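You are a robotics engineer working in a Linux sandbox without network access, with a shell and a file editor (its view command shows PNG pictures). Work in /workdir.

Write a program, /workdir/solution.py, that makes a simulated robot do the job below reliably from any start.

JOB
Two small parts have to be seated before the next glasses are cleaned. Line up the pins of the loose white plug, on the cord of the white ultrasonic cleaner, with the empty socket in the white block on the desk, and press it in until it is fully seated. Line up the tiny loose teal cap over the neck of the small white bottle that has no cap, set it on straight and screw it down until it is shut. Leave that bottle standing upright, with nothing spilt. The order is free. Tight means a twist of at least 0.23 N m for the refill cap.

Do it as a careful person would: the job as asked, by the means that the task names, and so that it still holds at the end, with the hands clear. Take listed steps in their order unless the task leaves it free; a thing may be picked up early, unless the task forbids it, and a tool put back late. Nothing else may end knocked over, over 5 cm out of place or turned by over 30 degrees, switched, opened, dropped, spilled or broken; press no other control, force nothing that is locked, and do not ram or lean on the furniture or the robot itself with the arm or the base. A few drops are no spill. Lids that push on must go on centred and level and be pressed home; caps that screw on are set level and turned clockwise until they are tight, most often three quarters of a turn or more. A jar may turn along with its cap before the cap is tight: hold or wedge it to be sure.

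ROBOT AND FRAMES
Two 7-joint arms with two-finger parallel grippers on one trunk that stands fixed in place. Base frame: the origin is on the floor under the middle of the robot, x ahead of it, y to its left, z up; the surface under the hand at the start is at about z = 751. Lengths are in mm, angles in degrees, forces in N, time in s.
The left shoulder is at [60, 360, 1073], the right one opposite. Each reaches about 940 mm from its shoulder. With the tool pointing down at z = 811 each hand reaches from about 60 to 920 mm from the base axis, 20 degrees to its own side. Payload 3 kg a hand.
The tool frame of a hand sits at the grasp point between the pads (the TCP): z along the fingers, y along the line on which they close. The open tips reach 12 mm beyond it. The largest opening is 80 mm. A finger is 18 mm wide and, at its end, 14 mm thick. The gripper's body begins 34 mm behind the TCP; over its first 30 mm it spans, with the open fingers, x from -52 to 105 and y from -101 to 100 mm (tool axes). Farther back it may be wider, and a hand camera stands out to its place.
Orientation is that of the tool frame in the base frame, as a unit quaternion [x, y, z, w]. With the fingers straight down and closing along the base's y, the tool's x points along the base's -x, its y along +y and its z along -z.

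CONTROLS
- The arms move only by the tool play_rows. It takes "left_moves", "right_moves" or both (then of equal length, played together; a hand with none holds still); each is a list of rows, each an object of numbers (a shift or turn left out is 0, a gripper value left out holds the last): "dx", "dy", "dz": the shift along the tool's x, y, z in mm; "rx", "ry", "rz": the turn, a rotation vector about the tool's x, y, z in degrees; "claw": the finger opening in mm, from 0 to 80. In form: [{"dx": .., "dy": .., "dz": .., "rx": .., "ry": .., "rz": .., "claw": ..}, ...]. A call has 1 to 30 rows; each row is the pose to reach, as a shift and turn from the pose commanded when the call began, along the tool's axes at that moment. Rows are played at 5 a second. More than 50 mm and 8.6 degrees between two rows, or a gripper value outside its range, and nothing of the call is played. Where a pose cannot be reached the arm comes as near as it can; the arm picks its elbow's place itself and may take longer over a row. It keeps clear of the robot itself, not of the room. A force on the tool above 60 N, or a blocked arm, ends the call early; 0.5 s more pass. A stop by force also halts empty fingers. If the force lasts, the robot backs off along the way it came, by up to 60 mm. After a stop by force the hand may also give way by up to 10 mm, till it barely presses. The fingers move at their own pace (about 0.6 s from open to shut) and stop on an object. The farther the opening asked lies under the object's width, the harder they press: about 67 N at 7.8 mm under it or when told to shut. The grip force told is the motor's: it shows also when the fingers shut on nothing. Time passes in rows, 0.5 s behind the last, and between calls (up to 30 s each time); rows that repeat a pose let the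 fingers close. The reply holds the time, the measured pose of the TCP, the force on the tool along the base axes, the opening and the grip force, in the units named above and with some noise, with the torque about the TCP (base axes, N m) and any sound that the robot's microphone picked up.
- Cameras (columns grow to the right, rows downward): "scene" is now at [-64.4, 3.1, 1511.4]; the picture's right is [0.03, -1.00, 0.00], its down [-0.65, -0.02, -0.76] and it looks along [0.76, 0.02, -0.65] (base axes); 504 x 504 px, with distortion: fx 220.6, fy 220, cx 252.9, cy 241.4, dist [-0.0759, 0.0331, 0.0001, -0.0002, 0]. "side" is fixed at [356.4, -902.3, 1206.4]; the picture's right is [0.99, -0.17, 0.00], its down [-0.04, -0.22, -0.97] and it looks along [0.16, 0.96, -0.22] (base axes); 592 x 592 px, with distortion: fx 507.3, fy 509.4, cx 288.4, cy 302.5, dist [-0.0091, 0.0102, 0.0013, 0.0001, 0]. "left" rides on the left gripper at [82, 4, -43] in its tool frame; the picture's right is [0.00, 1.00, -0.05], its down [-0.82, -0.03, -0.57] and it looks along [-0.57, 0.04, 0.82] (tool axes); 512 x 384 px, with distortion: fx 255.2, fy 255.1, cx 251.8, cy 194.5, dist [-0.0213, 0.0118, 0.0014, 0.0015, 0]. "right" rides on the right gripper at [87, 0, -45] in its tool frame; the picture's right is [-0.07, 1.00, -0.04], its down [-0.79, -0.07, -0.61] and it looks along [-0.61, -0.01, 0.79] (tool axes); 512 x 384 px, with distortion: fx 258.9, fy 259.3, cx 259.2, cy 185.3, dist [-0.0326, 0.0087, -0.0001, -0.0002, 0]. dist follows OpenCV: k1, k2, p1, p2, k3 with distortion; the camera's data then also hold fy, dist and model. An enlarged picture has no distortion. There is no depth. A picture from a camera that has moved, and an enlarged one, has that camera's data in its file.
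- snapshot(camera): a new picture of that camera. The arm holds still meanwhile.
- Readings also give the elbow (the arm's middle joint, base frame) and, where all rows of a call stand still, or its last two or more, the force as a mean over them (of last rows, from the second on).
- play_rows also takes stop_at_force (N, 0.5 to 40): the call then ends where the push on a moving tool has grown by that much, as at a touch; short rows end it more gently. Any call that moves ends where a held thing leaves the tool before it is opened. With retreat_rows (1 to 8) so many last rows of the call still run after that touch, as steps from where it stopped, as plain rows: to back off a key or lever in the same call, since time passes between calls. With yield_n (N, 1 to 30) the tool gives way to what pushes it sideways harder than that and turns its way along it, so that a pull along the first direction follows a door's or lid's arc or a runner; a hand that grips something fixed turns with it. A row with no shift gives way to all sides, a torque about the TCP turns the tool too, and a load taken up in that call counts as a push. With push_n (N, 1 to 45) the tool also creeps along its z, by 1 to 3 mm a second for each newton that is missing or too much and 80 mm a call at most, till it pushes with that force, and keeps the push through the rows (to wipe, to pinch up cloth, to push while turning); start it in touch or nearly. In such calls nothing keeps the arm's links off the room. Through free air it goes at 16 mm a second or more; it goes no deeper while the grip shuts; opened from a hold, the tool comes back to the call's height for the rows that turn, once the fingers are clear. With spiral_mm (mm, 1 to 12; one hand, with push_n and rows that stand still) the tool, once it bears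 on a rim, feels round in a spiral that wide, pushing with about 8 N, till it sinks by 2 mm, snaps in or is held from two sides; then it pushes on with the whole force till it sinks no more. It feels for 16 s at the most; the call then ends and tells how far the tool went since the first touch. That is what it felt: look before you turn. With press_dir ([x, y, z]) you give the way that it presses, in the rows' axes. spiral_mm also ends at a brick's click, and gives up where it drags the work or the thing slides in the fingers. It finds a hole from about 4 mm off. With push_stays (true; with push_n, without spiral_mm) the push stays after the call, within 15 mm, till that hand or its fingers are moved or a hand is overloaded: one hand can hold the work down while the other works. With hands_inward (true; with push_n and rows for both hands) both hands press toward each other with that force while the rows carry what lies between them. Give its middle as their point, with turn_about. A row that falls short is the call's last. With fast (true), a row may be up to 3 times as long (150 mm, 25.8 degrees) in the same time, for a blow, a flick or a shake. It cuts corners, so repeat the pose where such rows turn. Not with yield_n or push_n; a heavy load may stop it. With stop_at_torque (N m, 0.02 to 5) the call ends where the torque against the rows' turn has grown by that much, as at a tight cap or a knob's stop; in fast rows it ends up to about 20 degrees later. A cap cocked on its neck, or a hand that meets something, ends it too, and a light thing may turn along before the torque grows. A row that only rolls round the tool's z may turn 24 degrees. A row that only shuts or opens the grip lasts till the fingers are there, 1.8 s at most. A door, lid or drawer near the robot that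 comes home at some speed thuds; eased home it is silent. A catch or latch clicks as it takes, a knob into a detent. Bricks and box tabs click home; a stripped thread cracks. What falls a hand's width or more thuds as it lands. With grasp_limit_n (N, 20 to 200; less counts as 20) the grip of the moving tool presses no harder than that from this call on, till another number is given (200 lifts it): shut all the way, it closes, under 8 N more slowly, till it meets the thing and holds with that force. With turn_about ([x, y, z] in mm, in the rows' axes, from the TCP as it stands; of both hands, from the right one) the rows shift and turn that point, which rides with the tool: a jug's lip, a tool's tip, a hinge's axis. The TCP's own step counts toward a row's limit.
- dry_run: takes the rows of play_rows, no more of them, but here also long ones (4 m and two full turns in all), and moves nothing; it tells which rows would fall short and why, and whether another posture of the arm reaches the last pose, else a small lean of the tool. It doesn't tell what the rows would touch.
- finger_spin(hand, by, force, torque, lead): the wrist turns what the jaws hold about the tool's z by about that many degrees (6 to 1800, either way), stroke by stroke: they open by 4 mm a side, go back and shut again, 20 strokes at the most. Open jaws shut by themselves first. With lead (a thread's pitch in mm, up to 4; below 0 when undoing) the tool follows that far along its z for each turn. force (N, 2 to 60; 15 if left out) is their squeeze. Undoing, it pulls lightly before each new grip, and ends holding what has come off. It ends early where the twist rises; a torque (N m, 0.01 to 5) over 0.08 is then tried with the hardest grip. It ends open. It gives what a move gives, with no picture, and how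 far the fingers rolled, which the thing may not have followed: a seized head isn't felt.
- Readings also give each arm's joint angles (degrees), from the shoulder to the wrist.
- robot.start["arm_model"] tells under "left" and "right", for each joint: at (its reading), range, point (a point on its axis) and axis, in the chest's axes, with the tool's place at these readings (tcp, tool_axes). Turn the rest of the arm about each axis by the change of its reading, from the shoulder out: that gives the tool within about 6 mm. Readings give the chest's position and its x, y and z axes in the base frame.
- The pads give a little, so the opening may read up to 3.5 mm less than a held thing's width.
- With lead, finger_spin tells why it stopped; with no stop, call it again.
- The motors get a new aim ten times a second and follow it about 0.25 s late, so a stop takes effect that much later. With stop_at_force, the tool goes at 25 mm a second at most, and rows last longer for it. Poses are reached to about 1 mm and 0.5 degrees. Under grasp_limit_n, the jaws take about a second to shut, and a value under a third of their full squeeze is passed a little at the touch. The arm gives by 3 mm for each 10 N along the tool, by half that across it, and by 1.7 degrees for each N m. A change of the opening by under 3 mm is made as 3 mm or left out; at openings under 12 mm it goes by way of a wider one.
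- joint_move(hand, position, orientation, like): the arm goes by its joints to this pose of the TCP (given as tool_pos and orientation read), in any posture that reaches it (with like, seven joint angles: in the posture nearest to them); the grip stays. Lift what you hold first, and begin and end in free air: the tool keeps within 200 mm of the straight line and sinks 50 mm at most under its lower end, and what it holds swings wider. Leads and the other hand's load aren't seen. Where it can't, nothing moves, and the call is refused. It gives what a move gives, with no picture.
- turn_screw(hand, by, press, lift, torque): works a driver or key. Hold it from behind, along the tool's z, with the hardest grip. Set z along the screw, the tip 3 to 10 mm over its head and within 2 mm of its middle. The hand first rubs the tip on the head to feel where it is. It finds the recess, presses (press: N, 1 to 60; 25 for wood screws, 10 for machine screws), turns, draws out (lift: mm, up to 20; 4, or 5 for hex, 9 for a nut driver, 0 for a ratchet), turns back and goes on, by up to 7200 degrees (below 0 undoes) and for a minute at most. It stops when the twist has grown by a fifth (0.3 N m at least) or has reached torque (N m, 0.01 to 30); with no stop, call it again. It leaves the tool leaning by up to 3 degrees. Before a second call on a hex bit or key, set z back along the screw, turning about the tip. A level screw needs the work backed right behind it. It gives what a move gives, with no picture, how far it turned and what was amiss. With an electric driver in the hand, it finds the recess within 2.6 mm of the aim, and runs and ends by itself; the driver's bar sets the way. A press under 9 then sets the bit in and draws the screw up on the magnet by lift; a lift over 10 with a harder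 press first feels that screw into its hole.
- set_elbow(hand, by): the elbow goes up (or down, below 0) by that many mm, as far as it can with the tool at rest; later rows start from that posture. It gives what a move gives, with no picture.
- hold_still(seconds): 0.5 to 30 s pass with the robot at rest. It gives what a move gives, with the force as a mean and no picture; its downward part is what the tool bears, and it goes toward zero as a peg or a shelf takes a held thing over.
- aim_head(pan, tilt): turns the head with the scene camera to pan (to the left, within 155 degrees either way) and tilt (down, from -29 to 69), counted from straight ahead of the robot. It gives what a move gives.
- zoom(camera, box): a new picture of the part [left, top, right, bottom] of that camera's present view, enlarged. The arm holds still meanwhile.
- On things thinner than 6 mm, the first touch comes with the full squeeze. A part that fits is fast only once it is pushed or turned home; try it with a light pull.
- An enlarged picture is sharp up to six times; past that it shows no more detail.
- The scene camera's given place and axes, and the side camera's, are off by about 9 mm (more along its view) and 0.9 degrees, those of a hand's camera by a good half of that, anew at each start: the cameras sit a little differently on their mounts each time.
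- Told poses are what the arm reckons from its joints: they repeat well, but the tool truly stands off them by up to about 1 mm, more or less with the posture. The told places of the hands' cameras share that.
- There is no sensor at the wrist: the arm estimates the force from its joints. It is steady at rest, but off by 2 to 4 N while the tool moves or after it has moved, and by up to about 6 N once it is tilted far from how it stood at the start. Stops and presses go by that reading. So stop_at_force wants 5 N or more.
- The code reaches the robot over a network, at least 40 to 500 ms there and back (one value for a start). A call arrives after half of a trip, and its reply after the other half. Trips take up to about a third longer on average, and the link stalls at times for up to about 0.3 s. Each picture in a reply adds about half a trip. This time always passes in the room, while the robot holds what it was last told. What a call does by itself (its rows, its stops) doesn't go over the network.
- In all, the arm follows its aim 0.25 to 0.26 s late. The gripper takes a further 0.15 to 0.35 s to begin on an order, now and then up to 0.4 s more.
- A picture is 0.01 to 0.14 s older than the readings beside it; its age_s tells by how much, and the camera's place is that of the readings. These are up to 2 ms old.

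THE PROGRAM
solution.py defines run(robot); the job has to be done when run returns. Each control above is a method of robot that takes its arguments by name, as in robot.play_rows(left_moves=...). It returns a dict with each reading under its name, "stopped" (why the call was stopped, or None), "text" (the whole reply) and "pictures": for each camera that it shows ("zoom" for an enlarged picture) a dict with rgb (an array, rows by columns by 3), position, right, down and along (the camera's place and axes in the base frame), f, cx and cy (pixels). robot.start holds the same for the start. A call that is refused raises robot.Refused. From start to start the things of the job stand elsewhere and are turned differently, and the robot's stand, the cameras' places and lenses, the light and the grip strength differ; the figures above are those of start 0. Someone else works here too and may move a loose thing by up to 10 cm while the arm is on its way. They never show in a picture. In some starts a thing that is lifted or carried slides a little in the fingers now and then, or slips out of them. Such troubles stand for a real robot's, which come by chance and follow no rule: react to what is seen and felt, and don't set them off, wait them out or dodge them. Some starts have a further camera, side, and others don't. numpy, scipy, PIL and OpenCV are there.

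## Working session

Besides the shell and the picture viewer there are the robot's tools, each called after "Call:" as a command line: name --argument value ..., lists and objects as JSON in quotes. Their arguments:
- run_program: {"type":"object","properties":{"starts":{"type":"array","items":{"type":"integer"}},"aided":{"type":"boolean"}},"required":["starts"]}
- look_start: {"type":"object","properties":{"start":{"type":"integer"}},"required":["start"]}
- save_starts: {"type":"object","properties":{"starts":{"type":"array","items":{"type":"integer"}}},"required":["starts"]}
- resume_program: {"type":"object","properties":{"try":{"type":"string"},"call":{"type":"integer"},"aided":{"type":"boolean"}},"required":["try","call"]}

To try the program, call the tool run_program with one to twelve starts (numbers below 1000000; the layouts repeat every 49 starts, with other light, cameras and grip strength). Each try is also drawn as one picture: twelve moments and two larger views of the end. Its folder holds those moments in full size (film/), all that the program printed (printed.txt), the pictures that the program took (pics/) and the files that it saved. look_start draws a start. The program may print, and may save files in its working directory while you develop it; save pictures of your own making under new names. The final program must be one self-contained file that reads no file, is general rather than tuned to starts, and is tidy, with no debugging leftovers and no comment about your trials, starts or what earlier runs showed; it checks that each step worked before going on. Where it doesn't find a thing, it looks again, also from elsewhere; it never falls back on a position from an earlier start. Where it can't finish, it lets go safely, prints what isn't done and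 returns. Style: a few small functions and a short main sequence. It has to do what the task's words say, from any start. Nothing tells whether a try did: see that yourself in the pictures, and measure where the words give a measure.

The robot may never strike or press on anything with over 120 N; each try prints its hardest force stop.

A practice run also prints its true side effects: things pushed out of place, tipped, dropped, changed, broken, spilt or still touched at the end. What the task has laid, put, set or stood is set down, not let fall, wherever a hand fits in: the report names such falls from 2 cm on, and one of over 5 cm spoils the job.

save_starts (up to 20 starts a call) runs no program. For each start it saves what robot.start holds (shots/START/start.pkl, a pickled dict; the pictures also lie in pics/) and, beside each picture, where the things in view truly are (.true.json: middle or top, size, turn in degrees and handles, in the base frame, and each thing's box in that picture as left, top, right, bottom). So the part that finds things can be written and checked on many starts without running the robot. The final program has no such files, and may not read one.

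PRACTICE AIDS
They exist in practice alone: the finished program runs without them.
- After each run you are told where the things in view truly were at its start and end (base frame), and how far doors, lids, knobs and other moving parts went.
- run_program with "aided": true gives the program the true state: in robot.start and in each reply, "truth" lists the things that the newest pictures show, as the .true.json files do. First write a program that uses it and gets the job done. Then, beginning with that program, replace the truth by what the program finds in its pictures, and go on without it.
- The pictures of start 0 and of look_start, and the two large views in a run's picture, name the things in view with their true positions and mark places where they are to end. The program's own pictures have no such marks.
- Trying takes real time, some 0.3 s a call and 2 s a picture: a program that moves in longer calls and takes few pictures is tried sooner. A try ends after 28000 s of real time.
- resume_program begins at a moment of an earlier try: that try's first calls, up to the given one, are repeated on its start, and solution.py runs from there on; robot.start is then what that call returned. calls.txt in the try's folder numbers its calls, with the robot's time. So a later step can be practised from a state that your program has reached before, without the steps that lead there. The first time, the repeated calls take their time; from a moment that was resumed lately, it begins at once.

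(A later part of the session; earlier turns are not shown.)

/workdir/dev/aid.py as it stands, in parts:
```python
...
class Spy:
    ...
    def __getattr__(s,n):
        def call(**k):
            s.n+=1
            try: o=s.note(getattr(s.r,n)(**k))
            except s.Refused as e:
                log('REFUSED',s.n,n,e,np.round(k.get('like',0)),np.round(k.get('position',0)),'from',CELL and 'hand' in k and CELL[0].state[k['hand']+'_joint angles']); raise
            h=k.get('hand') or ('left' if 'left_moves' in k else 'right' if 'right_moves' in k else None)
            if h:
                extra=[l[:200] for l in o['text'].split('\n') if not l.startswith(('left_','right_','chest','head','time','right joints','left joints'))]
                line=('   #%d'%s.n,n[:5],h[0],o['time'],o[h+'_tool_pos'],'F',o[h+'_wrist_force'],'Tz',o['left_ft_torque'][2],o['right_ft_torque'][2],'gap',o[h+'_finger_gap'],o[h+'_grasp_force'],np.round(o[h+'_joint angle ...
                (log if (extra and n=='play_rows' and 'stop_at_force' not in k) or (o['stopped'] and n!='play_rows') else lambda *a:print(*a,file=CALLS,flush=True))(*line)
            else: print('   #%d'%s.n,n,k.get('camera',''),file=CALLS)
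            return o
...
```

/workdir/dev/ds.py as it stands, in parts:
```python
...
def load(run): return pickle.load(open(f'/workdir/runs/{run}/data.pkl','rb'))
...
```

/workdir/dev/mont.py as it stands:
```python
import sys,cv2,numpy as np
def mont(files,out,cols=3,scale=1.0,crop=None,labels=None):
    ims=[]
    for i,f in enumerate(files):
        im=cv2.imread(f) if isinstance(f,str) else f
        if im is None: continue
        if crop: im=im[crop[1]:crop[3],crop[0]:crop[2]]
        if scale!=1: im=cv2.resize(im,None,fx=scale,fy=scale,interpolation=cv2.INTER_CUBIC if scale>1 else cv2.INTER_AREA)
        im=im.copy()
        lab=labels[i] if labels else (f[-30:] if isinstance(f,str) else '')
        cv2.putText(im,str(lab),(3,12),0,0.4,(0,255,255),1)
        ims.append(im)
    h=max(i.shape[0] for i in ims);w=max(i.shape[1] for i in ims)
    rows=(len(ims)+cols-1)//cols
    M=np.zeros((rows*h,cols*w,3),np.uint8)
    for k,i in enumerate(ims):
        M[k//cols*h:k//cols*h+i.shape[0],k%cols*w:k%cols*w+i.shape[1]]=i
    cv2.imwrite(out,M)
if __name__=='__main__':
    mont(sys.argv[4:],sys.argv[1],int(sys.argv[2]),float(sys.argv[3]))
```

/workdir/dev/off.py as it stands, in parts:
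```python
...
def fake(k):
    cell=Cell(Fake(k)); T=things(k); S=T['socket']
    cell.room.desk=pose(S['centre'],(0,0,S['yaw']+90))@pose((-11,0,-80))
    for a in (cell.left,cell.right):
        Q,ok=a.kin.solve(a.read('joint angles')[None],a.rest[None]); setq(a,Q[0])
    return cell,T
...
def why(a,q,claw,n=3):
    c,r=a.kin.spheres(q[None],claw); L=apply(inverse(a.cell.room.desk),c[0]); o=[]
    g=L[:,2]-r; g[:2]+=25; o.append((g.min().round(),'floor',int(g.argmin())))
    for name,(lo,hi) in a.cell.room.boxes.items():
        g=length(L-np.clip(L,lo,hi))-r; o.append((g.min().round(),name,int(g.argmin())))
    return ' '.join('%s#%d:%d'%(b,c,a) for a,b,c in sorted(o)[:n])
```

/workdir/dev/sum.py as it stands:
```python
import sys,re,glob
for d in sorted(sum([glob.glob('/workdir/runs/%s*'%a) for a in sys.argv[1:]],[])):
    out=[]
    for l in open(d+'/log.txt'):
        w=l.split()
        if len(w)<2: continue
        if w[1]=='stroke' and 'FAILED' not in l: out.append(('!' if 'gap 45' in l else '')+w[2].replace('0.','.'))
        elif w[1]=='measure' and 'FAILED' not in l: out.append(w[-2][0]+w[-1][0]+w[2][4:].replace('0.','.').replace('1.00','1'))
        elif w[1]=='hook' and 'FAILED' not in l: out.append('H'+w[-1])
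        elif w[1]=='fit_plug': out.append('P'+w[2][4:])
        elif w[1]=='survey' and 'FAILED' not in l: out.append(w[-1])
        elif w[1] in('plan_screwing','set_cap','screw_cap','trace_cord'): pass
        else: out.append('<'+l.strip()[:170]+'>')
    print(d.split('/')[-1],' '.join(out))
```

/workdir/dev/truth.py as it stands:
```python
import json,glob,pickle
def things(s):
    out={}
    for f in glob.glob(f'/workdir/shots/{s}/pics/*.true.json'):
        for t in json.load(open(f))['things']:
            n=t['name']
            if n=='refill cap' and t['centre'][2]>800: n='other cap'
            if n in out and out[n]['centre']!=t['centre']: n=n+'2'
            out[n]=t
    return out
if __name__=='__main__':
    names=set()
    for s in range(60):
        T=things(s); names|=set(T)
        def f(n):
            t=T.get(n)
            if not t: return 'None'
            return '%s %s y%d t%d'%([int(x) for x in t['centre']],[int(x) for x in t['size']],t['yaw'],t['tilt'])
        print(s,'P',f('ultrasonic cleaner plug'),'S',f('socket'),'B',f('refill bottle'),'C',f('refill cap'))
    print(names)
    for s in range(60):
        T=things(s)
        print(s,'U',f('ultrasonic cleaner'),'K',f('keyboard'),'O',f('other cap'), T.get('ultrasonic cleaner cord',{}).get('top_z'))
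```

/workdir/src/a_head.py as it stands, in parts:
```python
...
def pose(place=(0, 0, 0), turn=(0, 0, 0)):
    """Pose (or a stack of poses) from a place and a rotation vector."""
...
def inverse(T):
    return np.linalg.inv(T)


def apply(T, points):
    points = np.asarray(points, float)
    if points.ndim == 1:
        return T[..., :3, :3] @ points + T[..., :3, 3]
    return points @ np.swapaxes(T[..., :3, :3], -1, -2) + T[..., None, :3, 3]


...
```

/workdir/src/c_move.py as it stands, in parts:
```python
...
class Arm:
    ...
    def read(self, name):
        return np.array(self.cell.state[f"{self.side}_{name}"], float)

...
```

```bash
cd /workdir && sed -i "s/'right joints','left joints'))\]/'right joints','left joints','stops so far'))]/" dev/aid.py && for r in 133 99 121; do echo == $r; grep -E '^   #' runs/029_start$r/long.txt | sed -n '5,27p' | sed -E 's/F \[[^]]*\] Tz \S+ \S+ gap \S+ \S+//; s/\[.stops so far[^N]*N.,?//' | cut -c1-220 | awk '{print} /stopped/{n=1} n{c++} c>1{exit}'; done
```

```text
== 133
   #5 zoom scene
   #6 joint r 9.5 [436.4, -523.8, 1149.5]  [ -1. -27.  -6. 138. -41.  77.  -6.]  
   #7 joint r 11.2 [508.1, -506.5, 1122.5]  [  1. -17.   1. 143. -75.  72.   0.]  
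   #8 joint r 13.0 [574.0, -408.8, 1063.5]  [   4.   -7.    7.  147. -109.   66.    6.]  
   #9 joint r 14.8 [570.2, -264.8, 958.6]  [   8.    3.   11.  152. -142.   61.   12.]  
   #10 zoom right
   #11 joint r 17.4 [639.7, -333.5, 1104.9]  [ -24.   -3.   40.  134. -105.   61.   22.]  
   #12 joint r 19.3 [661.6, -345.9, 1201.7]  [-59.  -8.  71. 117. -68.  62.  33.]  
   #13 joint r 21.1 [536.3, -155.1, 951.1]  [-52.  20.  79. 132. -43.  50.  29.]  
   #14 joint r 22.9 [281.9, 22.6, 934.5]  [-44.  52.  88. 146. -22.  41.  28.]  
   #15 joint r 24.6 [548.1, -72.6, 964.4]  [-59.  61.  80. 132.   4.  28.  34.]  
   #16 joint r 26.1 [723.4, -360.2, 912.2]  [-73.  70.  72. 118.  30.  15.  40.]  
   #17 zoom right
   #18 joint r 28.5 [645.1, -142.4, 931.6]  [-58.  65.  74. 124.  32.  20.  35.]   'stopped (right hand): the force on the tool passed its limit at 368 N (the readings are from after the stop); the commanded pose is now 
   #19 joint r 30.8 [88.3, 103.2, 968.2]  [ -9.  47.  76. 135.  29.  60.  34.]  ]
== 99
   #5 zoom scene
   #6 joint r 9.9 [460.6, -528.8, 1143.9]  [  7. -24. -15. 135. -41.  75.  -8.]  
   #7 joint r 11.8 [551.9, -505.5, 1110.9]  [ 19. -12. -19. 136. -75.  67.  -3.]  
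   #8 joint r 13.6 [629.0, -398.4, 1056.1]  [  22.    0.  -13.  138. -110.   60.    2.]  
   #9 joint r 15.7 [634.6, -256.5, 956.3]  [  44.   12.  -26.  139. -144.   53.    7.]  
   #10 zoom right
   #11 joint r 18.9 [679.0, -407.5, 1001.4]  [  10.   10.   -8.  130. -124.   47.   26.]  
   #12 joint r 20.9 [683.1, -564.4, 1070.4]  [ -23.    8.   10.  121. -104.   41.   45.]  
   #13 joint r 23.0 [644.4, -717.7, 1165.8]  [-58.   6.  31. 112. -85.  35.  65.]  
   #14 joint r 25.9 [516.1, -10.6, 911.7]  [-22.  25.  55. 131. -68.  20.  42.]  
   #16 joint r 28.9 [546.4, 68.8, 1015.2]  [-23.  28.  60. 126. -49.   1.  41.]  
   #17 joint r 30.6 [599.0, 88.2, 1146.1]  [-25.  32.  64. 119. -40. -17.  48.]  
   #18 joint r 32.4 [569.0, 64.0, 1023.3]  [-35.  52.  74. 128. -17.  -7.  45.]  
   #19 joint r 34.0 [492.8, 62.1, 996.0]  [-44.  72.  82. 136.  -7.   2.  55.]  
   #20 joint r 35.6 [417.8, 50.4, 1065.4]  [-52.  88.  91. 145.  18.  11.  54.]  
   #21 joint r 37.9 [628.7, -79.2, 966.0]  [-58.  82.  81. 127.  16.  12.  50.]  
   #22 joint r 39.5 [772.4, -326.0, 906.0]  [-64.  75.  71. 109.  19.  13.  40.]  
   #23 zoom right
   #24 joint r 42.1 [694.1, -138.5, 956.1]  [-56.  73.  76. 117.  15.  19.  40.]   'stopped (right hand): the force on the tool passed its limit at 369 N (the readings are from after the stop); the commanded pose is now 
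   #25 joint r 44.8 [-80.6, -89.8, 1025.8]  [-15.  65. 105. 155.  -6.  71.  35.]  ]
== 121
   #5 zoom scene
   #6 joint r 7.0 [530.3, -491.8, 1157.3]  [ -8. -13.   5. 124. -38.  75. -21.]  
   #7 joint r 9.6 [692.9, -346.0, 1094.4]  [  8.  10.   7. 115. -80.  67. -19.]  
   #8 joint r 11.4 [729.0, -59.8, 953.8]  [  26.   34.    8.  106. -121.   60.  -17.]  
   #9 zoom right
   #10 joint r 14.9 [648.2, 68.8, 1266.5]  [  10.   22.   46.  100. -124.   83.   -4.]  
   #11 joint r 17.5 [550.1, 174.3, 1046.6]  [ 17.  41.  55.  88. -81.  81.  16.]  
   #12 joint r 19.4 [336.3, 287.3, 958.2]  [ 22.  61.  66.  76. -38.  79.  36.]  
   #13 joint r 21.4 [209.0, 369.4, 1031.4]  [28. 81. 78. 64.  4. 77. 56.]  
   #14 joint r 22.9 [617.1, 230.4, 929.0]  [11. 79. 53. 50. 30. 68. 48.]  
   #15 joint r 24.2 [740.6, 112.7, 908.4]  [ 5. 79. 44. 46. 37. 65. 45.]   'stopped (right hand): the force on the tool passed its limit at 150 N (the readings are from after the stop); the commanded pose is now the meas
   #16 zoom right
```

View /workdir/runs/029_start133/film.png

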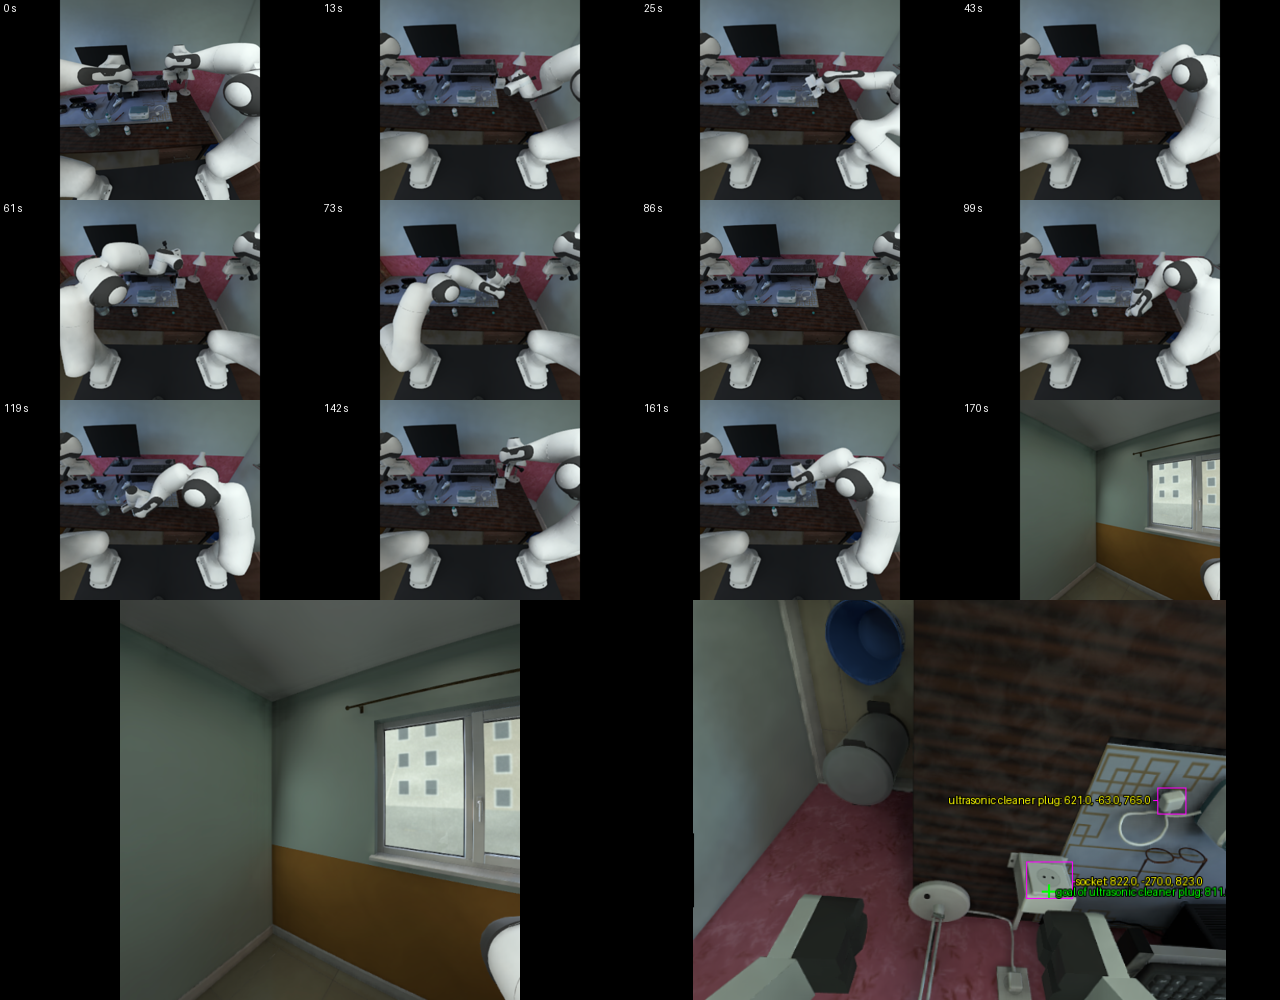

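```bash
cd /workdir && cat > /tmp/a.py <<'E'
exec(open('/workdir/dev/off.py').read())
for k,a,b in ((35,[-73,70,72,118,30,15,40],[-48,61,75,127,33,24,33]),(1,[-64,75,71,109,19,13,40],[-46,71,82,126,11,27,40]),(23,[11,79,53,50,30,68,48],[-2,79,35,42,44,62,42])):
    cell,T=fake(k); print(k)
    for q in np.linspace(a,b,7): print('  ',q.round(),why(cell.right,q,80))
R={}
for k in range(49):
    cell,T=fake(k)
    for n,t in T.items():
        c=np.array(list(itertools.product((-.5,.5),repeat=3)))*t['size']
        P=apply(inverse(cell.room.desk)@pose(t['centre'],(0,0,t['yaw'])),c)
        R.setdefault(n,[]).append(np.r_[P.min(0),P.max(0)])
for n,v in R.items():
    v=np.array(v); print('%-30s'%n,len(v),v[:,:3].min(0).round(),v[:,3:].max(0).round(),'median',np.median(v,0).round())
E
python /tmp/a.py; grep -B3 -m1 '#181' runs/029_start131/long.txt | cut -c1-200
```

```text
35
   [-73.  70.  72. 118.  30.  15.  40.] floor#40:-55 lamp#17:39 block#0:104
   [-69.  68.  72. 120.  30.  16.  39.] floor#40:-55 lamp#17:30 block#0:85
   [-65.  67.  73. 121.  31.  18.  38.] floor#40:-55 lamp#24:23 shelf end#0:58
   [-60.  66.  74. 122.  32.  20.  36.] floor#40:-55 shelf end#10:13 shelf#0:38
   [-56.  64.  74. 124.  32.  21.  35.] floor#40:-55 shelf#10:11 shelf end#10:11
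   [-52.  62.  74. 126.  32.  22.  34.] floor#40:-55 shelf#17:40 shelf end#24:44
   [-48.  61.  75. 127.  33.  24.  33.] floor#40:-55 shelf#17:74 shelf end#24:98
1
   [-64.  75.  71. 109.  19.  13.  40.] floor#40:-56 lamp#24:32 block#0:97
   [-61.  74.  73. 112.  18.  15.  40.] floor#40:-56 lamp#24:15 shelf end#22:93
   [-58.  74.  75. 115.  16.  18.  40.] floor#40:-56 lamp#24:24 shelf end#0:24
   [-55.  73.  76. 118.  15.  20.  40.] floor#40:-56 shelf end#10:10 shelf#10:15
   [-52.  72.  78. 120.  14.  22.  40.] floor#40:-56 shelf#17:47 shelf end#17:50
   [-49.  72.  80. 123.  12.  25.  40.] floor#40:-56 shelf#17:89 shelf end#24:110
   [-46.  71.  82. 126.  11.  27.  40.] floor#40:-56 shelf end#28:128 shelf#28:132
23
   [11. 79. 53. 50. 30. 68. 48.] floor#40:-51 shelf end#28:55 shelf#28:56
   [ 9. 79. 50. 49. 32. 67. 47.] floor#40:-51 shelf end#28:39 shelf#28:50
   [ 7. 79. 47. 47. 35. 66. 46.] floor#40:-51 shelf#24:25 shelf end#27:38
   [ 4. 79. 44. 46. 37. 65. 45.] floor#40:-51 shelf end#24:-2 shelf#24:7
   [ 2. 79. 41. 45. 39. 64. 44.] floor#40:-51 shelf end#17:-10 shelf#17:16
   [ 0. 79. 38. 43. 42. 63. 43.] floor#40:-51 shelf end#10:22 lamp#28:26
   [-2. 79. 35. 42. 44. 62. 42.] floor#40:-51 lamp#28:25 block#20:59
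   #178 joint r 283.9 [765.1, -148.0, 900.9] F [-1.8, -0.1, -0.8] Tz 0.01 -0.85 gap 69.8 0.0 [ 34.  40. -26. 104. 127.  55.  65.]  
   #179 zoom right
   #180 zoom right
   #181 joint r 285.9 [773.4, -100.3, 960.1] F [-0.5, -2.8, 0.1] Tz -0.11 -0.6 gap 62.9 0.2 [ 33.  36. -23. 101. 124.  54.  53.]  ['stops so far: 1, the hardest at 99 N', 'stopped (right hand): the foTraceback (most recent call last):
  File "/tmp/a.py", line 9, in <module>
    c=np.array(list(itertools.product((-.5,.5),repeat=3)))*t['size']
                                                           ~^^^^^^^^
KeyError: 'size'
```

```bash
cd /workdir && sed -i "s/\*t\['size'\]/*t.get('size',0)/; s/t\['yaw'\]/t.get('yaw',0)/; 2,4d" /tmp/a.py && python /tmp/a.py; python - <<'E'
exec(open('/workdir/dev/off.py').read())
c,T=fake(0); print(c.right.kin.low,c.right.kin.high,c.left.kin.low,c.left.kin.high)
E
grep -n 'measure' runs/029_start134/log.txt | head -11;  grep -n 'measure' runs/029_start144/log.txt | sed -n '6,8p;23p'; ls runs/029_start134/pics/*.png | sed -n '13,26p' | xargs -n1 basename | xargs;  python dev/mont.py /tmp/m.png 4 0.55 $(ls runs/029_start134/pics/*.png | sed -n '15,16p;19,23p') $(ls runs/029_start144/pics/*.png | sed -n '19,22p;39,41p')
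```

```text
ultrasonic cleaner plug        49 [-301.   40.   -4.] [ 68. 263.  46.] median [-201.  149.   -0. -155.  196.   42.]
socket                         49 [-31. -42.  69.] [53. 42. 91.] median [-31. -42.  69.  53.  42.  91.]
refill bottle                  49 [-543.    3.   -1.] [-291.  510.  104.] median [-437.  264.    0. -377.  320.  104.]
cleaner lid                    49 [-179.  393.   93.] [-172.  397.   94.] median [-175.  395.   93. -175.  395.   93.]
keyboard                       43 [-83.  81. 275.] [165. 575. 304.] median [-72.  97. 276.  83. 553. 302.]
cleaner start button           49 [-240.  332.   83.] [-234.  337.   84.] median [-236.  335.   84. -236.  335.   84.]
other cap                      34 [-276.  665.   92.] [-205.  727.  109.] median [-261.  672.   94. -228.  708.  108.]
ultrasonic cleaner             46 [-253.  290.    1.] [-120.  500.   84.] median [-248.  293.    1. -123.  498.   83.]
ultrasonic cleaner cord        22 [-211.  136.    8.] [-83. 234.  67.] median [-156.  173.   29. -156.  173.   29.]
refill cap                     33 [-403.   83.   -1.] [-340.  150.   16.] median [-389.  100.   -0. -354.  135.   15.]
empty refill bottle            19 [-282.  653.    1.] [-192.  740.  106.] median [-272.  659.    1. -212.  720.  105.]
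monitor screen                 6 [115. 716. 507.] [122. 717. 508.] median [120. 716. 507. 120. 716. 507.]
reading glasses                17 [-65. 221.   0.] [-20. 369.  49.] median [-56. 228.   2. -23. 364.  44.]
computer mouse                 7 [103.  86. 276.] [262. 240. 317.] median [108. 106. 276. 236. 205. 314.]
lens brush                     16 [-245.  488.    1.] [-11. 708.  15.] median [-195.  539.    1.  -83.  638.   15.]
reading glasses right temple   4 [ 33. 369.  22.] [ 40. 375.  24.] median [ 37. 371.  22.  37. 371.  22.]
reading glasses left temple    2 [ 54. 243.  22.] [ 55. 247.  23.] median [ 55. 245.  22.  55. 245.  22.]
computer power button          5 [132. 456. 146.] [135. 458. 147.] median [133. 457. 146. 133. 457. 146.]
measuring jug                  7 [-510.  625.   -0.] [-266.  908.  146.] median [-460.  645.   -0. -299.  840.  144.]
desk lamp                      1 [ -74. -339.    0.] [335. -51. 456.] median [ -74. -339.    0.  335.  -51.  456.]
monitor power button           2 [106. 500. 375.] [109. 500. 375.] median [107. 500. 375. 107. 500. 375.]
thumb stick                    1 [  7. 663.  54.] [  7. 663.  54.] median [  7. 663.  54.   7. 663.  54.]
funnel                         1 [-175.  725.    2.] [-124.  782.   54.] median [-175.  725.    2. -124.  782.   54.]
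[-164.  -99. -164.    6. -164.  -33. -209.] [164.  99. 164. 174. 164. 179. 119.] [-164.  -99. -164.    6. -164.  -33. -209.] [164.  99. 164. 174. 164. 179. 119.]
2:#50 measure Fit(0.99 [574.5 118.5 747.7] z[0. 0. 1.] h180) bottle scene 
3:#52 measure Fit(0.99 [ 561.8 -134.3  747.7] z[0. 0. 1.] h180) cap scene 
4:#56 measure Fit(0.99 [ 564.7 -131.7  748.4] z[0. 0. 1.] h180) cap right 
5:#58 measure Fit(0.99 [ 564.9 -131.6  747.7] z[0. 0. 1.] h180) cap right 
6:   #63 play_ r 93.0 [564.7, -131.3, 861.5] F [-1.3, 0.1, -0.7] Tz 0.21 0.11 gap 0.0 20.8 [ 14.  20.  10. 127.  -6.  34. -12.]  ['stopped in row 6 (right hand): the held thing left the tool; the commanded pose is now the measured one']
7:#65 measure Fit(1.00 [579.3 119.7 748.1] z[0. 0. 1.] h180) bottle right 
10:#71 measure Fit(0.99 [574.3 118.5 747.7] z[0. 0. 1.] h180) bottle scene 
11:#73 measure Fit(0.99 [ 480.9 -177.1  747.7] z[0. 0. 1.] h180) cap scene 
12:#77 measure Fit(0.99 [ 482.9 -173.2  749.4] z[0. 0. 1.] h180) cap right 
13:#79 measure Fit(0.99 [ 482.6 -172.9  749. ] z[0. 0. 1.] h180) cap right 
14:#88 measure Fit(1.00 [579.3 119.8 747.9] z[0. 0. 1.] h180) bottle right 
7:#73 measure Fit(1.00 [560.7 283.9 748.9] z[0. 0. 1.] h180) bottle left 
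10:#78 measure Fit(0.88 [560.6 279.7 748.8] z[0. 0. 1.] h180) bottle scene 
11:#80 measure Fit(0.48 [530.7  13.6 748.8] z[0. 0. 1.] h180) cap scene 
26:#100 measure Fit(0.99 [526.2  11.8 748.8] z[0. 0. 1.] h180) cap right 
052_zoom.png 054_zoom.png 060_scene.png 061_zoom.png 062_zoom.png 063_zoom.png 064_zoom.png 069_zoom.png 071_zoom.png 080_zoom.png 086_zoom.png 087_zoom.png 088_zoom.png 089_zoom.png
```

View /tmp/m.png

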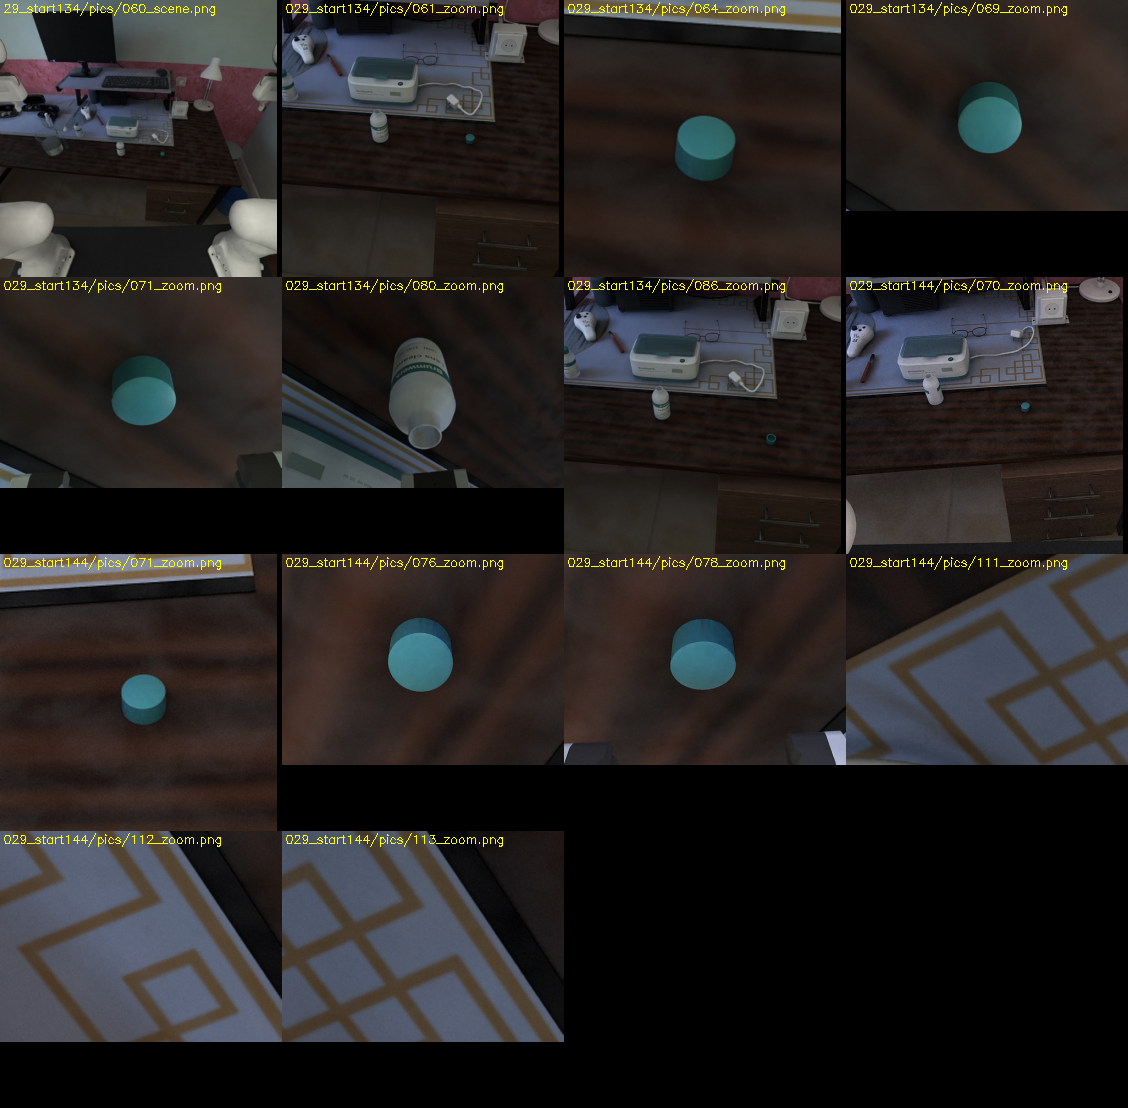

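```bash
cd /workdir && python dev/mont.py /tmp/m.png 4 0.55 $(ls runs/029_start134/pics/*.png | sed -n '26,28p;30p') $(ls runs/029_start144/pics/*.png | sed -n '27p;34p;44p;45p'); python - <<'E'
import pickle
for r in ('134','144'):
    D=pickle.load(open(f'/workdir/runs/029_start{r}/data.pkl','rb')); print(D['truth']['refill cap'][-1])
E
```

```text
{'name': 'refill cap', 'centre': [484.0, -172.0, 755.0], 'size': [26.0, 26.0, 15.0], 'yaw': -95.0, 'tilt': 180, 'foot_top_z': [748.0, 763.0]}
{'name': 'refill cap', 'centre': [524.0, 16.0, 762.0], 'size': [26.0, 26.0, 15.0], 'yaw': 31.0, 'tilt': 90, 'foot_top_z': [749.0, 775.0]}
```

View /tmp/m.png

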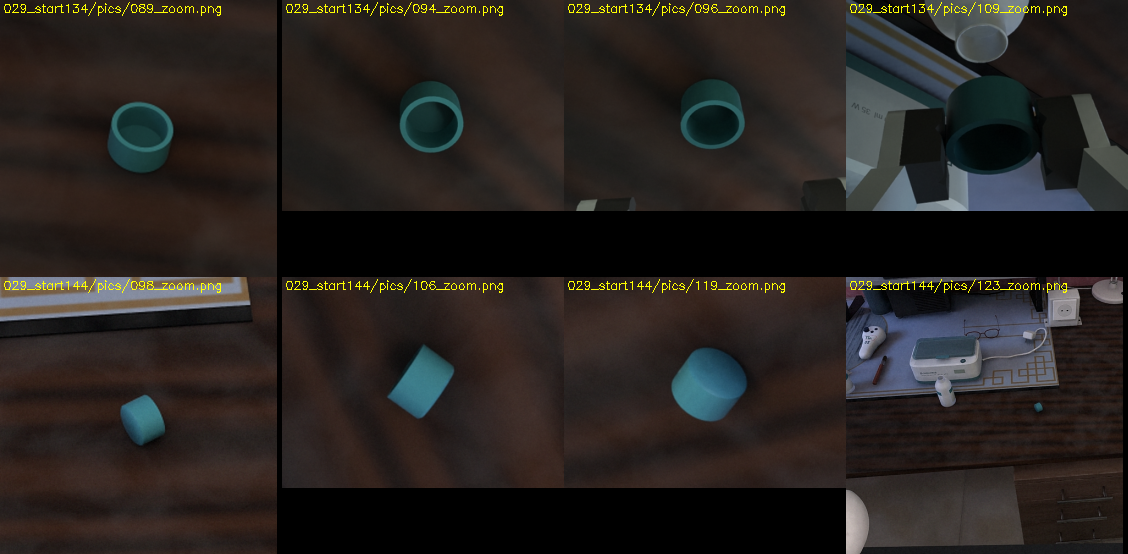

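```bash
cd /workdir && sed -i -E "/\['stops so far: [0-9]+, the hardest at [0-9]+ N'\]/d" runs/029*/log.txt && python dev/sum.py 029_start{99,107,121,133,138} | sed -E 's/<(#[0-9]+ joint|REFUSED)[^>]*>//g' | cut -c1-900; grep -h plan_screwing runs/029*/log.txt | sed -E 's/\[[0-9. -]*\] z/z/g' | cut -c1-200
```

```text
029_start107  n=10 bs1 cs.99 cr.99 cr.99 br1 H0.0 br1 H-7.0 bs.86 bl.83 bl.81 cr.98 -.04 .00 .02 .09 -.07 -.07 -.03 -.02 .06 .31 !.48 P1.22 <PLUG err [ 0.5 -0.4 -0.2] 33 33.0> <CAP [ 0.  0. 47.]>
029_start121  n=9 bs.93 cs.99 cl.99 cl.99 bl1 H-0.7 bl1 H-8.4 bs.87 br.80 br.79 cl.99 -.03 -.03 .06 -.05 -.06 -.05 -.03 -.13 .22 !.41 P1.12 <PLUG err [ 1.   0.  -0.1] 25 26.0> <CAP [ 0.  0. 47.]>
029_start133   n=10 bs.91 cs.99 cr.99 cr.99 br1 H-7.9 bs.83 <failed there is no room for both hands at the bottle> bs.83 <failed there is no room for both hands at the bottle> bs.83 <failed there is no room for both hands at the bottle> P1.05 <PLUG err [ 0.8 -0.2 -0.6] 17 20.0> <CAP [ 0.  0. 51.]>
029_start138  n=10 bs1 cs.99 cr.99 cr.99 br1 H-0.8 br1 H-8.5 bs.87 br.81 br.77 cl.99 -.07 .00 -.05 -.02 -.10 .01 -.02 -.08 -.17 .02 -.21 .01 -.07 <failed the cap did not become tight> bs.87 br.81 br.78 cl.99 -.19 -.05 -.17 .03 .02 -.21 -.13 .33 !.43 P1.23 <PLUG err [ 0.1 -0.3 -0.9] 0 4.0> <CAP [ 0.  0. 47.]>
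029_start99   n=10 bs1 cs.99 cr.98 cr.99 br1 H-8.3 bs.86 br.81 br.78 cl.99 -.01 -.09 -.04 -.42 -.11 -.05 -.12 .02 .17 !-.23 -.24 -.08 -.12 -.11 <failed the cap did not become tight> bs.86 br.71 br.72 cl.99 -.19 -.23 -.06 .19 !.26 .21 !.46 P0.96 <PLUG err [0.7 2.2 0.5] 28 32.0> <CAP [ 0.  0. 48.]>
#93 plan_screwing Plan(2.70 left [ 21.  62.  15.  59.  -8. 131.   7.] z[-0.81  0.47 -0.34] h150) | Plan(3.59 right [  81.   22.  -21.  128. -113.   38.  -29.] z[ 0.62 -0.62 -0.47] h-45)  
#95 plan_screwing Plan(2.42 right [  72.   49.   -5.   88. -101.   48.  -44.] z[ 0.91  0.24 -0.34] h15) | Plan(3.87 left [-11.  39.  -1.  97.  26. 101.  19.] z[-0.83  0.3  -0.47] h160)  
#85 plan_screwing Plan(2.43 right [  74.   37.    3.  108. -103.   59.  -36.] z[ 0.91  0.24 -0.34] h15) | Plan(3.63 left [ -1.  28.   1. 116.  17.  96.  12.] z[-0.68  0.57 -0.47] h140)  
#91 plan_screwing Plan(2.49 right [ 63.  29.  17. 124. -94.  74. -31.] z[ 0.94 -0.   -0.34] h-0) | Plan(3.93 left [  2.  26.  10. 120.  29.  90.  23.] z[-0.72  0.51 -0.47] h145)  
#91 plan_screwing FAILED there is no room for both hands at the bottle
#93 plan_screwing FAILED there is no room for both hands at the bottle
#95 plan_screwing FAILED there is no room for both hands at the bottle
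#93 plan_screwing Plan(2.52 right [ 70.  47.  -7.  91. -69.  75. -45.] z[ 0.81 -0.47 -0.34] h-30) | Plan(3.90 left [  4.  62.  15.  56.  18. 117.  33.] z[-0.62  0.62 -0.47] h135)  
#181 plan_screwing Plan(2.52 right [ 70.  47.  -7.  91. -69.  75. -45.] z[ 0.81 -0.47 -0.34] h-30) | Plan(3.90 left [  4.  63.  15.  56.  18. 117.  33.] z[-0.62  0.62 -0.47] h135)  
#80 plan_screwing Plan(2.48 right [ 73.  56.  -6.  73. -73.  71. -54.] z[ 0.91 -0.24 -0.34] h-15) | Plan(3.08 left [  3.  40.   3.  86.  10. 102.  13.] z[-0.49  0.59 -0.64] h130)  
#89 plan_screwing Plan(2.48 right [  47.   33.   30.  124. -102.   78.  -31.] z[ 0.94 -0.   -0.34] h-0) | Plan(3.94 left [  3.  22.  12. 122.  26.  79.  26.] z[-0.63  0.44 -0.64] h145)  
#95 plan_screwing Plan(2.49 right [ 64.  32.  20. 121. -93.  77. -31.] z[ 0.94 -0.   -0.34] h-0) | Plan(3.99 left [  4.  23.   6. 126.  29.  88.  19.] z[-0.72  0.51 -0.47] h145)  
#201 plan_screwing Plan(2.49 right [ 64.  31.  20. 121. -93.  77. -31.] z[ 0.94 -0.   -0.34] h-0) | Plan(3.99 left [  4.  22.   6. 126.  29.  88.  19.] z[-0.72  0.51 -0.47] h145)  
```

```bash
cd /workdir && f(){ awk -v a=$2 -v b=$3 '{n=substr($1,2)+0} n>=a&&n<=b' runs/029_start$1/long.txt | sed -E 's/\[.stops so far[^N]*N.\]//; s/\[[ 0-9.-]*\.\]//; s/play_ //; s/^ +//' | cut -c1-130; }; f 99 119 133; f 99 149 170; echo; f 138 118 134
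```

```text
#119 l 209.3 [357.0, 171.0, 853.3] F [2.9, -0.5, 0.6] Tz -0.21 -0.03 gap 38.1 0.0   
#120 l 211.1 [357.2, 170.5, 853.6] F [3.2, -1.4, 0.8] Tz -0.17 0.1 gap 24.4 21.8   
#121 l 213.8 [357.5, 170.3, 853.1] F [0.3, -2.2, 4.0] Tz 0.06 0.04 gap 24.4 21.9  {'push_n': 6} 
#122 l 215.7 [357.4, 170.0, 853.1] F [0.8, 0.2, 0.1] Tz 0.05 0.03 gap 38.5 0.0   
#122 stroke -0.01 [357.4 170.  853.1] gap 22 F [-1.3 -0.4 -1.8] 
#123 l 218.4 [357.7, 172.3, 851.2] F [0.1, -0.2, 1.7] Tz 0.08 0.06 gap 38.5 0.0   
#124 l 220.0 [357.7, 171.6, 851.4] F [0.9, -3.3, 1.3] Tz 0.09 0.21 gap 24.4 22.1   
#125 l 222.7 [357.8, 170.5, 850.8] F [1.4, -4.3, 6.6] Tz 0.19 0.18 gap 24.4 22.0  {'push_n': 6} 
#126 l 225.0 [358.1, 169.6, 850.8] F [1.8, -0.1, 0.1] Tz 0.18 0.09 gap 38.5 0.0   
#126 stroke -0.09 [358.1 169.6 850.8] gap 22 F [-0.4 -1.3 -2.7] 
#127 l 227.7 [356.7, 173.8, 850.8] F [2.0, 1.1, 0.5] Tz 0.01 0.09 gap 38.5 0.1   
#128 l 229.4 [357.1, 172.6, 851.4] F [2.6, -4.6, 0.3] Tz 0.1 0.04 gap 24.4 22.1   
#129 l 232.1 [357.0, 171.4, 850.6] F [0.3, -6.8, 2.6] Tz -0.01 0.08 gap 24.4 21.9  {'push_n': 6} 
#130 l 234.4 [357.6, 170.5, 850.7] F [1.2, -0.7, 1.0] Tz 0.04 0.11 gap 38.5 0.0   
#130 stroke -0.04 [357.6 170.5 850.7] gap 22 F [ 0.1 -2.2 -2.4] 
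#131 l 237.1 [357.1, 174.4, 850.5] F [1.9, -0.3, -1.0] Tz -0.17 -0.02 gap 38.5 0.1   
#132 l 238.8 [356.9, 173.3, 851.0] F [3.8, -6.0, 2.0] Tz -0.12 -0.13 gap 24.4 21.2   
#133 l 241.5 [357.2, 171.6, 850.0] F [1.2, -9.1, 5.6] Tz -0.01 0.29 gap 24.4 21.5  {'push_n': 6} 
#149 l 281.1 [356.3, 173.2, 846.9] F [3.3, -11.6, 3.0] Tz 0.3 0.12 gap 24.4 22.0  {'push_n': 6} 
#150 l 283.9 [358.6, 170.3, 847.4] F [1.0, 0.9, 1.0] Tz 0.19 0.14 gap 38.5 0.1   
#150 stroke 0.02 [358.6 170.3 847.4] gap 22 F [ 0.9 -0.4 -2.9] 
#151 l 286.6 [353.3, 178.3, 847.5] F [2.1, -4.9, -2.5] Tz -0.15 0.15 gap 39.2 1.8   
#152 l 288.5 [354.1, 176.2, 848.2] F [3.6, -13.9, -0.6] Tz -0.11 0.16 gap 24.4 21.9   
#153 l 291.2 [354.7, 175.0, 846.8] F [1.9, -9.7, 4.1] Tz 0.24 -0.09 gap 24.4 21.7  {'push_n': 6} 
#154 l 293.9 [356.6, 172.7, 847.0] F [1.3, 0.0, -0.8] Tz 0.13 0.08 gap 37.4 0.0   
#154 stroke 0.17 [356.6 172.7 847. ] gap 22 F [ 0.3 -1.3 -2.9] 
#155 l 296.6 [354.2, 177.3, 847.8] F [0.8, -3.7, 1.0] Tz -0.12 0.02 gap 38.1 0.9   
#156 l 298.1 [355.0, 175.0, 847.9] F [4.4, -9.6, 0.5] Tz 0.0 0.15 gap 24.8 28.6   
#157 l 299.2 [355.1, 175.0, 848.1] F [4.6, -8.1, 0.3] Tz 0.14 0.13 gap 24.8 28.0   
#158 l 300.2 [355.2, 174.9, 848.2] F [4.8, -9.5, -0.2] Tz 0.02 0.21 gap 24.8 28.3   
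#159 l 301.3 [355.0, 175.0, 848.3] F [5.6, -9.6, -1.5] Tz -0.07 0.13 gap 24.8 28.4   
#160 l 302.4 [355.2, 175.0, 848.3] F [4.8, -9.7, -1.5] Tz -0.05 0.07 gap 24.8 28.1   
#161 l 303.5 [355.3, 174.9, 848.2] F [4.7, -10.1, -2.0] Tz -0.08 0.02 gap 24.8 27.9   
#162 l 304.6 [355.2, 175.0, 848.3] F [3.8, -11.6, -2.0] Tz -0.15 0.03 gap 24.8 28.4   
#163 l 305.7 [355.2, 175.0, 848.2] F [2.7, -12.1, -0.5] Tz -0.21 0.22 gap 24.8 28.0   
#164 l 306.7 [355.4, 175.0, 848.0] F [1.5, -13.0, -0.6] Tz -0.18 0.2 gap 24.8 27.8   
#165 l 307.8 [355.3, 174.9, 848.1] F [1.9, -13.0, 0.5] Tz -0.22 0.21 gap 24.8 28.3   
#166 l 308.9 [355.7, 174.9, 848.3] F [1.8, -12.3, 0.7] Tz -0.22 0.25 gap 24.8 28.3   
#167 l 310.0 [355.5, 174.9, 848.6] F [2.2, -12.3, 0.0] Tz -0.25 0.4 gap 24.8 28.3   
#168 l 311.0 [355.3, 174.8, 848.5] F [4.4, -11.2, 1.6] Tz -0.19 0.56 gap 24.8 28.2   
#169 l 312.1 [355.3, 174.7, 848.4] F [3.8, -11.0, 1.2] Tz -0.14 0.51 gap 24.8 28.3   
#170 l 313.2 [355.4, 174.8, 848.4] F [3.6, -10.6, 0.7] Tz -0.06 0.38 gap 24.8 28.2   

#118 l 191.8 [561.4, 122.5, 858.3] F [-0.9, -0.1, -0.1] Tz -0.15 -0.1 gap 37.6 0.1   
#118 stroke -0.07 [561.4 122.5 858.3] gap 22 F [0.1 1.  5. ] 
#119 l 194.3 [560.7, 125.2, 856.4] F [-0.4, -0.2, -1.2] Tz -0.02 -0.1 gap 37.6 0.1   
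#120 l 196.5 [560.8, 124.0, 857.0] F [0.7, -3.2, 0.1] Tz 0.01 -0.16 gap 24.6 17.8   
#121 l 199.7 [560.9, 122.8, 856.2] F [-0.6, -3.3, 5.6] Tz -0.12 -0.19 gap 24.6 17.5  {'push_n': 6} 
#122 l 201.5 [560.8, 122.5, 856.3] F [-0.2, 0.3, 0.6] Tz -0.17 -0.19 gap 37.6 0.0   
#122 stroke 0.00 [560.8 122.5 856.3] gap 22 F [-0.4  0.2  4. ] 
#123 l 204.0 [561.1, 125.8, 856.5] F [-0.2, -0.1, -0.9] Tz -0.09 -0.17 gap 37.6 0.2   
#124 l 206.1 [561.3, 124.8, 856.5] F [0.6, -2.8, -0.5] Tz 0.04 0.01 gap 24.8 17.9   
#125 l 208.7 [561.5, 123.5, 855.7] F [-1.9, -5.6, 6.3] Tz -0.18 -0.19 gap 24.8 17.9  {'push_n': 6} 
#126 l 211.6 [560.7, 121.7, 855.4] F [-0.1, 0.2, 2.1] Tz -0.11 -0.24 gap 37.7 0.1   
#126 stroke -0.05 [560.7 121.7 855.4] gap 22 F  
#127 l 214.1 [562.1, 126.9, 855.3] F [0.0, 0.0, -0.1] Tz -0.11 -0.27 gap 37.7 0.0   
#128 l 216.2 [561.6, 125.7, 855.7] F [0.9, -4.3, 0.2] Tz -0.05 -0.26 gap 24.8 17.9   
#129 l 219.4 [561.5, 123.6, 854.7] F [-0.6, -4.4, 5.7] Tz 0.05 -0.27 gap 24.8 18.1  {'push_n': 6} 
#130 l 222.0 [561.1, 122.3, 854.8] F [-0.8, 0.9, 0.8] Tz 0.05 -0.29 gap 37.7 0.0   
#130 stroke -0.02 [561.1 122.3 854.8] gap 22 F [0.8 0.3 4.8] 
#131 l 224.5 [561.5, 128.1, 854.8] F [0.3, -0.1, -0.5] Tz 0.05 -0.19 gap 37.7 0.0   
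#132 l 226.7 [561.7, 126.4, 855.7] F [0.5, -4.3, 1.3] Tz 0.0 -0.27 gap 24.9 18.5   
#133 l 229.8 [561.4, 124.1, 854.7] F [-1.6, -7.6, 5.4] Tz -0.16 -0.17 gap 24.9 18.1  {'push_n': 6} 
#134 l 232.4 [561.7, 121.8, 855.1] F [-0.3, 1.2, 1.0] Tz -0.06 -0.25 gap 38.0 0.1   
#134 stroke -0.10 [561.7 121.8 855.1] gap 22 F [0.4 1.6 4.2] 
```

```bash
cd /workdir && python - <<'E'
import pickle,itertools
for r in ('138','99'):
    D=pickle.load(open(f'/workdir/runs/029_start{r}/data.pkl','rb'))
    for n in ('refill cap','refill bottle'):
        L=[(t['centre'][2],t['yaw'],t['tilt']) for t in D['truth'][n]]
        print(r,n,len(L),' '.join('%d/%d/%d'%k for k,g in itertools.groupby(L))[:900])
E
```

```text
138 refill cap 231 757/-94/0 883/-94/0 891/-94/0 871/-93/18 861/-94/0 892/-95/0 892/-94/0 871/-83/18 858/-84/1 854/-84/0 853/-144/0 853/-144/1 853/156/0 853/155/0 853/156/1 852/96/0 852/97/1 852/36/1 852/36/0 852/40/1 851/-20/1 851/-20/0 851/-5/0 852/1/2 851/-59/2 851/-57/1 851/-33/1 852/-28/3 851/-89/3 851/-91/2 852/-29/2 852/-29/3 851/-90/3 851/-90/2 852/-29/2 852/-27/3 851/-90/3 851/-89/2 852/-8/2 852/0/3 852/-60/4 852/-59/3 852/29/3 852/31/3 852/-30/4 852/-30/3 852/61/2 853/62/3 852/0/4 852/-1/3 853/81/2 853/89/2 852/30/3 853/114/2 853/115/2 853/177/2 853/177/0 853/178/0 852/118/0 852/58/0 852/59/0 851/-1/0 851/-61/0 851/-61/1 850/-121/0 850/-120/0 850/-120/1 850/180/0 850/180/1 849/120/1 849/104/1 849/106/1 849/107/1 849/106/1 849/105/1 849/104/1 849/103/1 850/103/1 849/103/1 849/105/1 849/105/0
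138 refill bottle 280 802/36/0 802/37/0 802/37/1 802/37/0 802/37/1 802/38/1 802/38/0 802/38/1 802/39/0 802/39/2 802/40/2 802/40/1 803/42/3 802/42/2 803/43/3 802/43/2 803/43/3 802/43/2 803/44/4 803/44/3 803/45/3 802/44/3 802/45/2 803/45/3 803/45/4 803/44/3 802/45/2 802/45/3 803/45/3 802/45/2 802/45/0 802/45/1 802/45/0 802/45/1 802/45/0 802/45/1 802/44/1 802/45/1 802/45/0
99 refill cap 245 752/-48/0 877/-48/0 889/-48/0 888/-48/0 889/-48/0 865/-48/18 864/-48/18 865/-48/18 854/-49/0 848/-49/0 848/-48/0 848/-108/0 847/-168/0 848/-168/0 847/132/0 847/132/1 847/72/0 847/71/1 846/12/0 846/12/1 846/39/1 847/40/1 846/-20/1 846/40/1 847/41/2 846/-20/1 846/-19/1 847/55/1 848/67/2 846/7/1 846/8/1 847/71/1 848/75/1 846/15/1 847/80/1 847/83/1 848/82/1 848/81/1 848/80/1 848/79/2 848/78/1 848/77/1 848/76/1 847/75/1 847/74/1 847/73/1 848/72/1 848/71/1 848/70/1 848/69/1 847/69/1 847/71/1 847/69/2 846/9/1 846/12/1 846/11/1 846/-49/1 846/-37/1 846/-33/2 845/-93/1 845/-92/1 846/-52/1 846/-50/2 845/-111/1 846/-73/1 846/-26/1 846/-26/0 846/-25/0 845/-85/0 845/-83/0 845/-143/0 845/-140/0 844/160/1 844/160/0 844/161/0 844/132/1 844/134/0 844/134/1 845/135/1 845/134/1 845/133/1 845/132/1 844/134/0 845/135/1 844/132/1 844/134/0 845/134/1 845/135/1 846/134/1 845/133/1 844/134/1 844/135/2 844/135/0
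99 refill bottle 302 796/70/0 797/70/1 797/70/0 796/70/0 797/71/0 797/71/1 797/71/0 797/71/1 797/71/0 797/71/1 797/72/1 797/71/1 797/72/1 797/71/1 798/72/1 797/72/1 798/72/1 798/72/2 797/71/1 798/72/2 797/72/2 797/71/1 797/72/1 797/72/2 798/72/1 798/72/2 798/72/1 797/72/2 798/72/1 798/72/2 798/72/1 797/71/1 797/72/1 798/72/2 797/72/2 797/72/1 796/72/0 797/72/0 797/73/0 797/73/1 797/73/0 797/73/1 797/72/1 797/73/0 798/73/1 798/72/1 797/73/0 798/73/1 797/72/1 797/72/0 797/73/1 798/73/1 798/72/1 797/73/1 797/73/2 796/73/0
```

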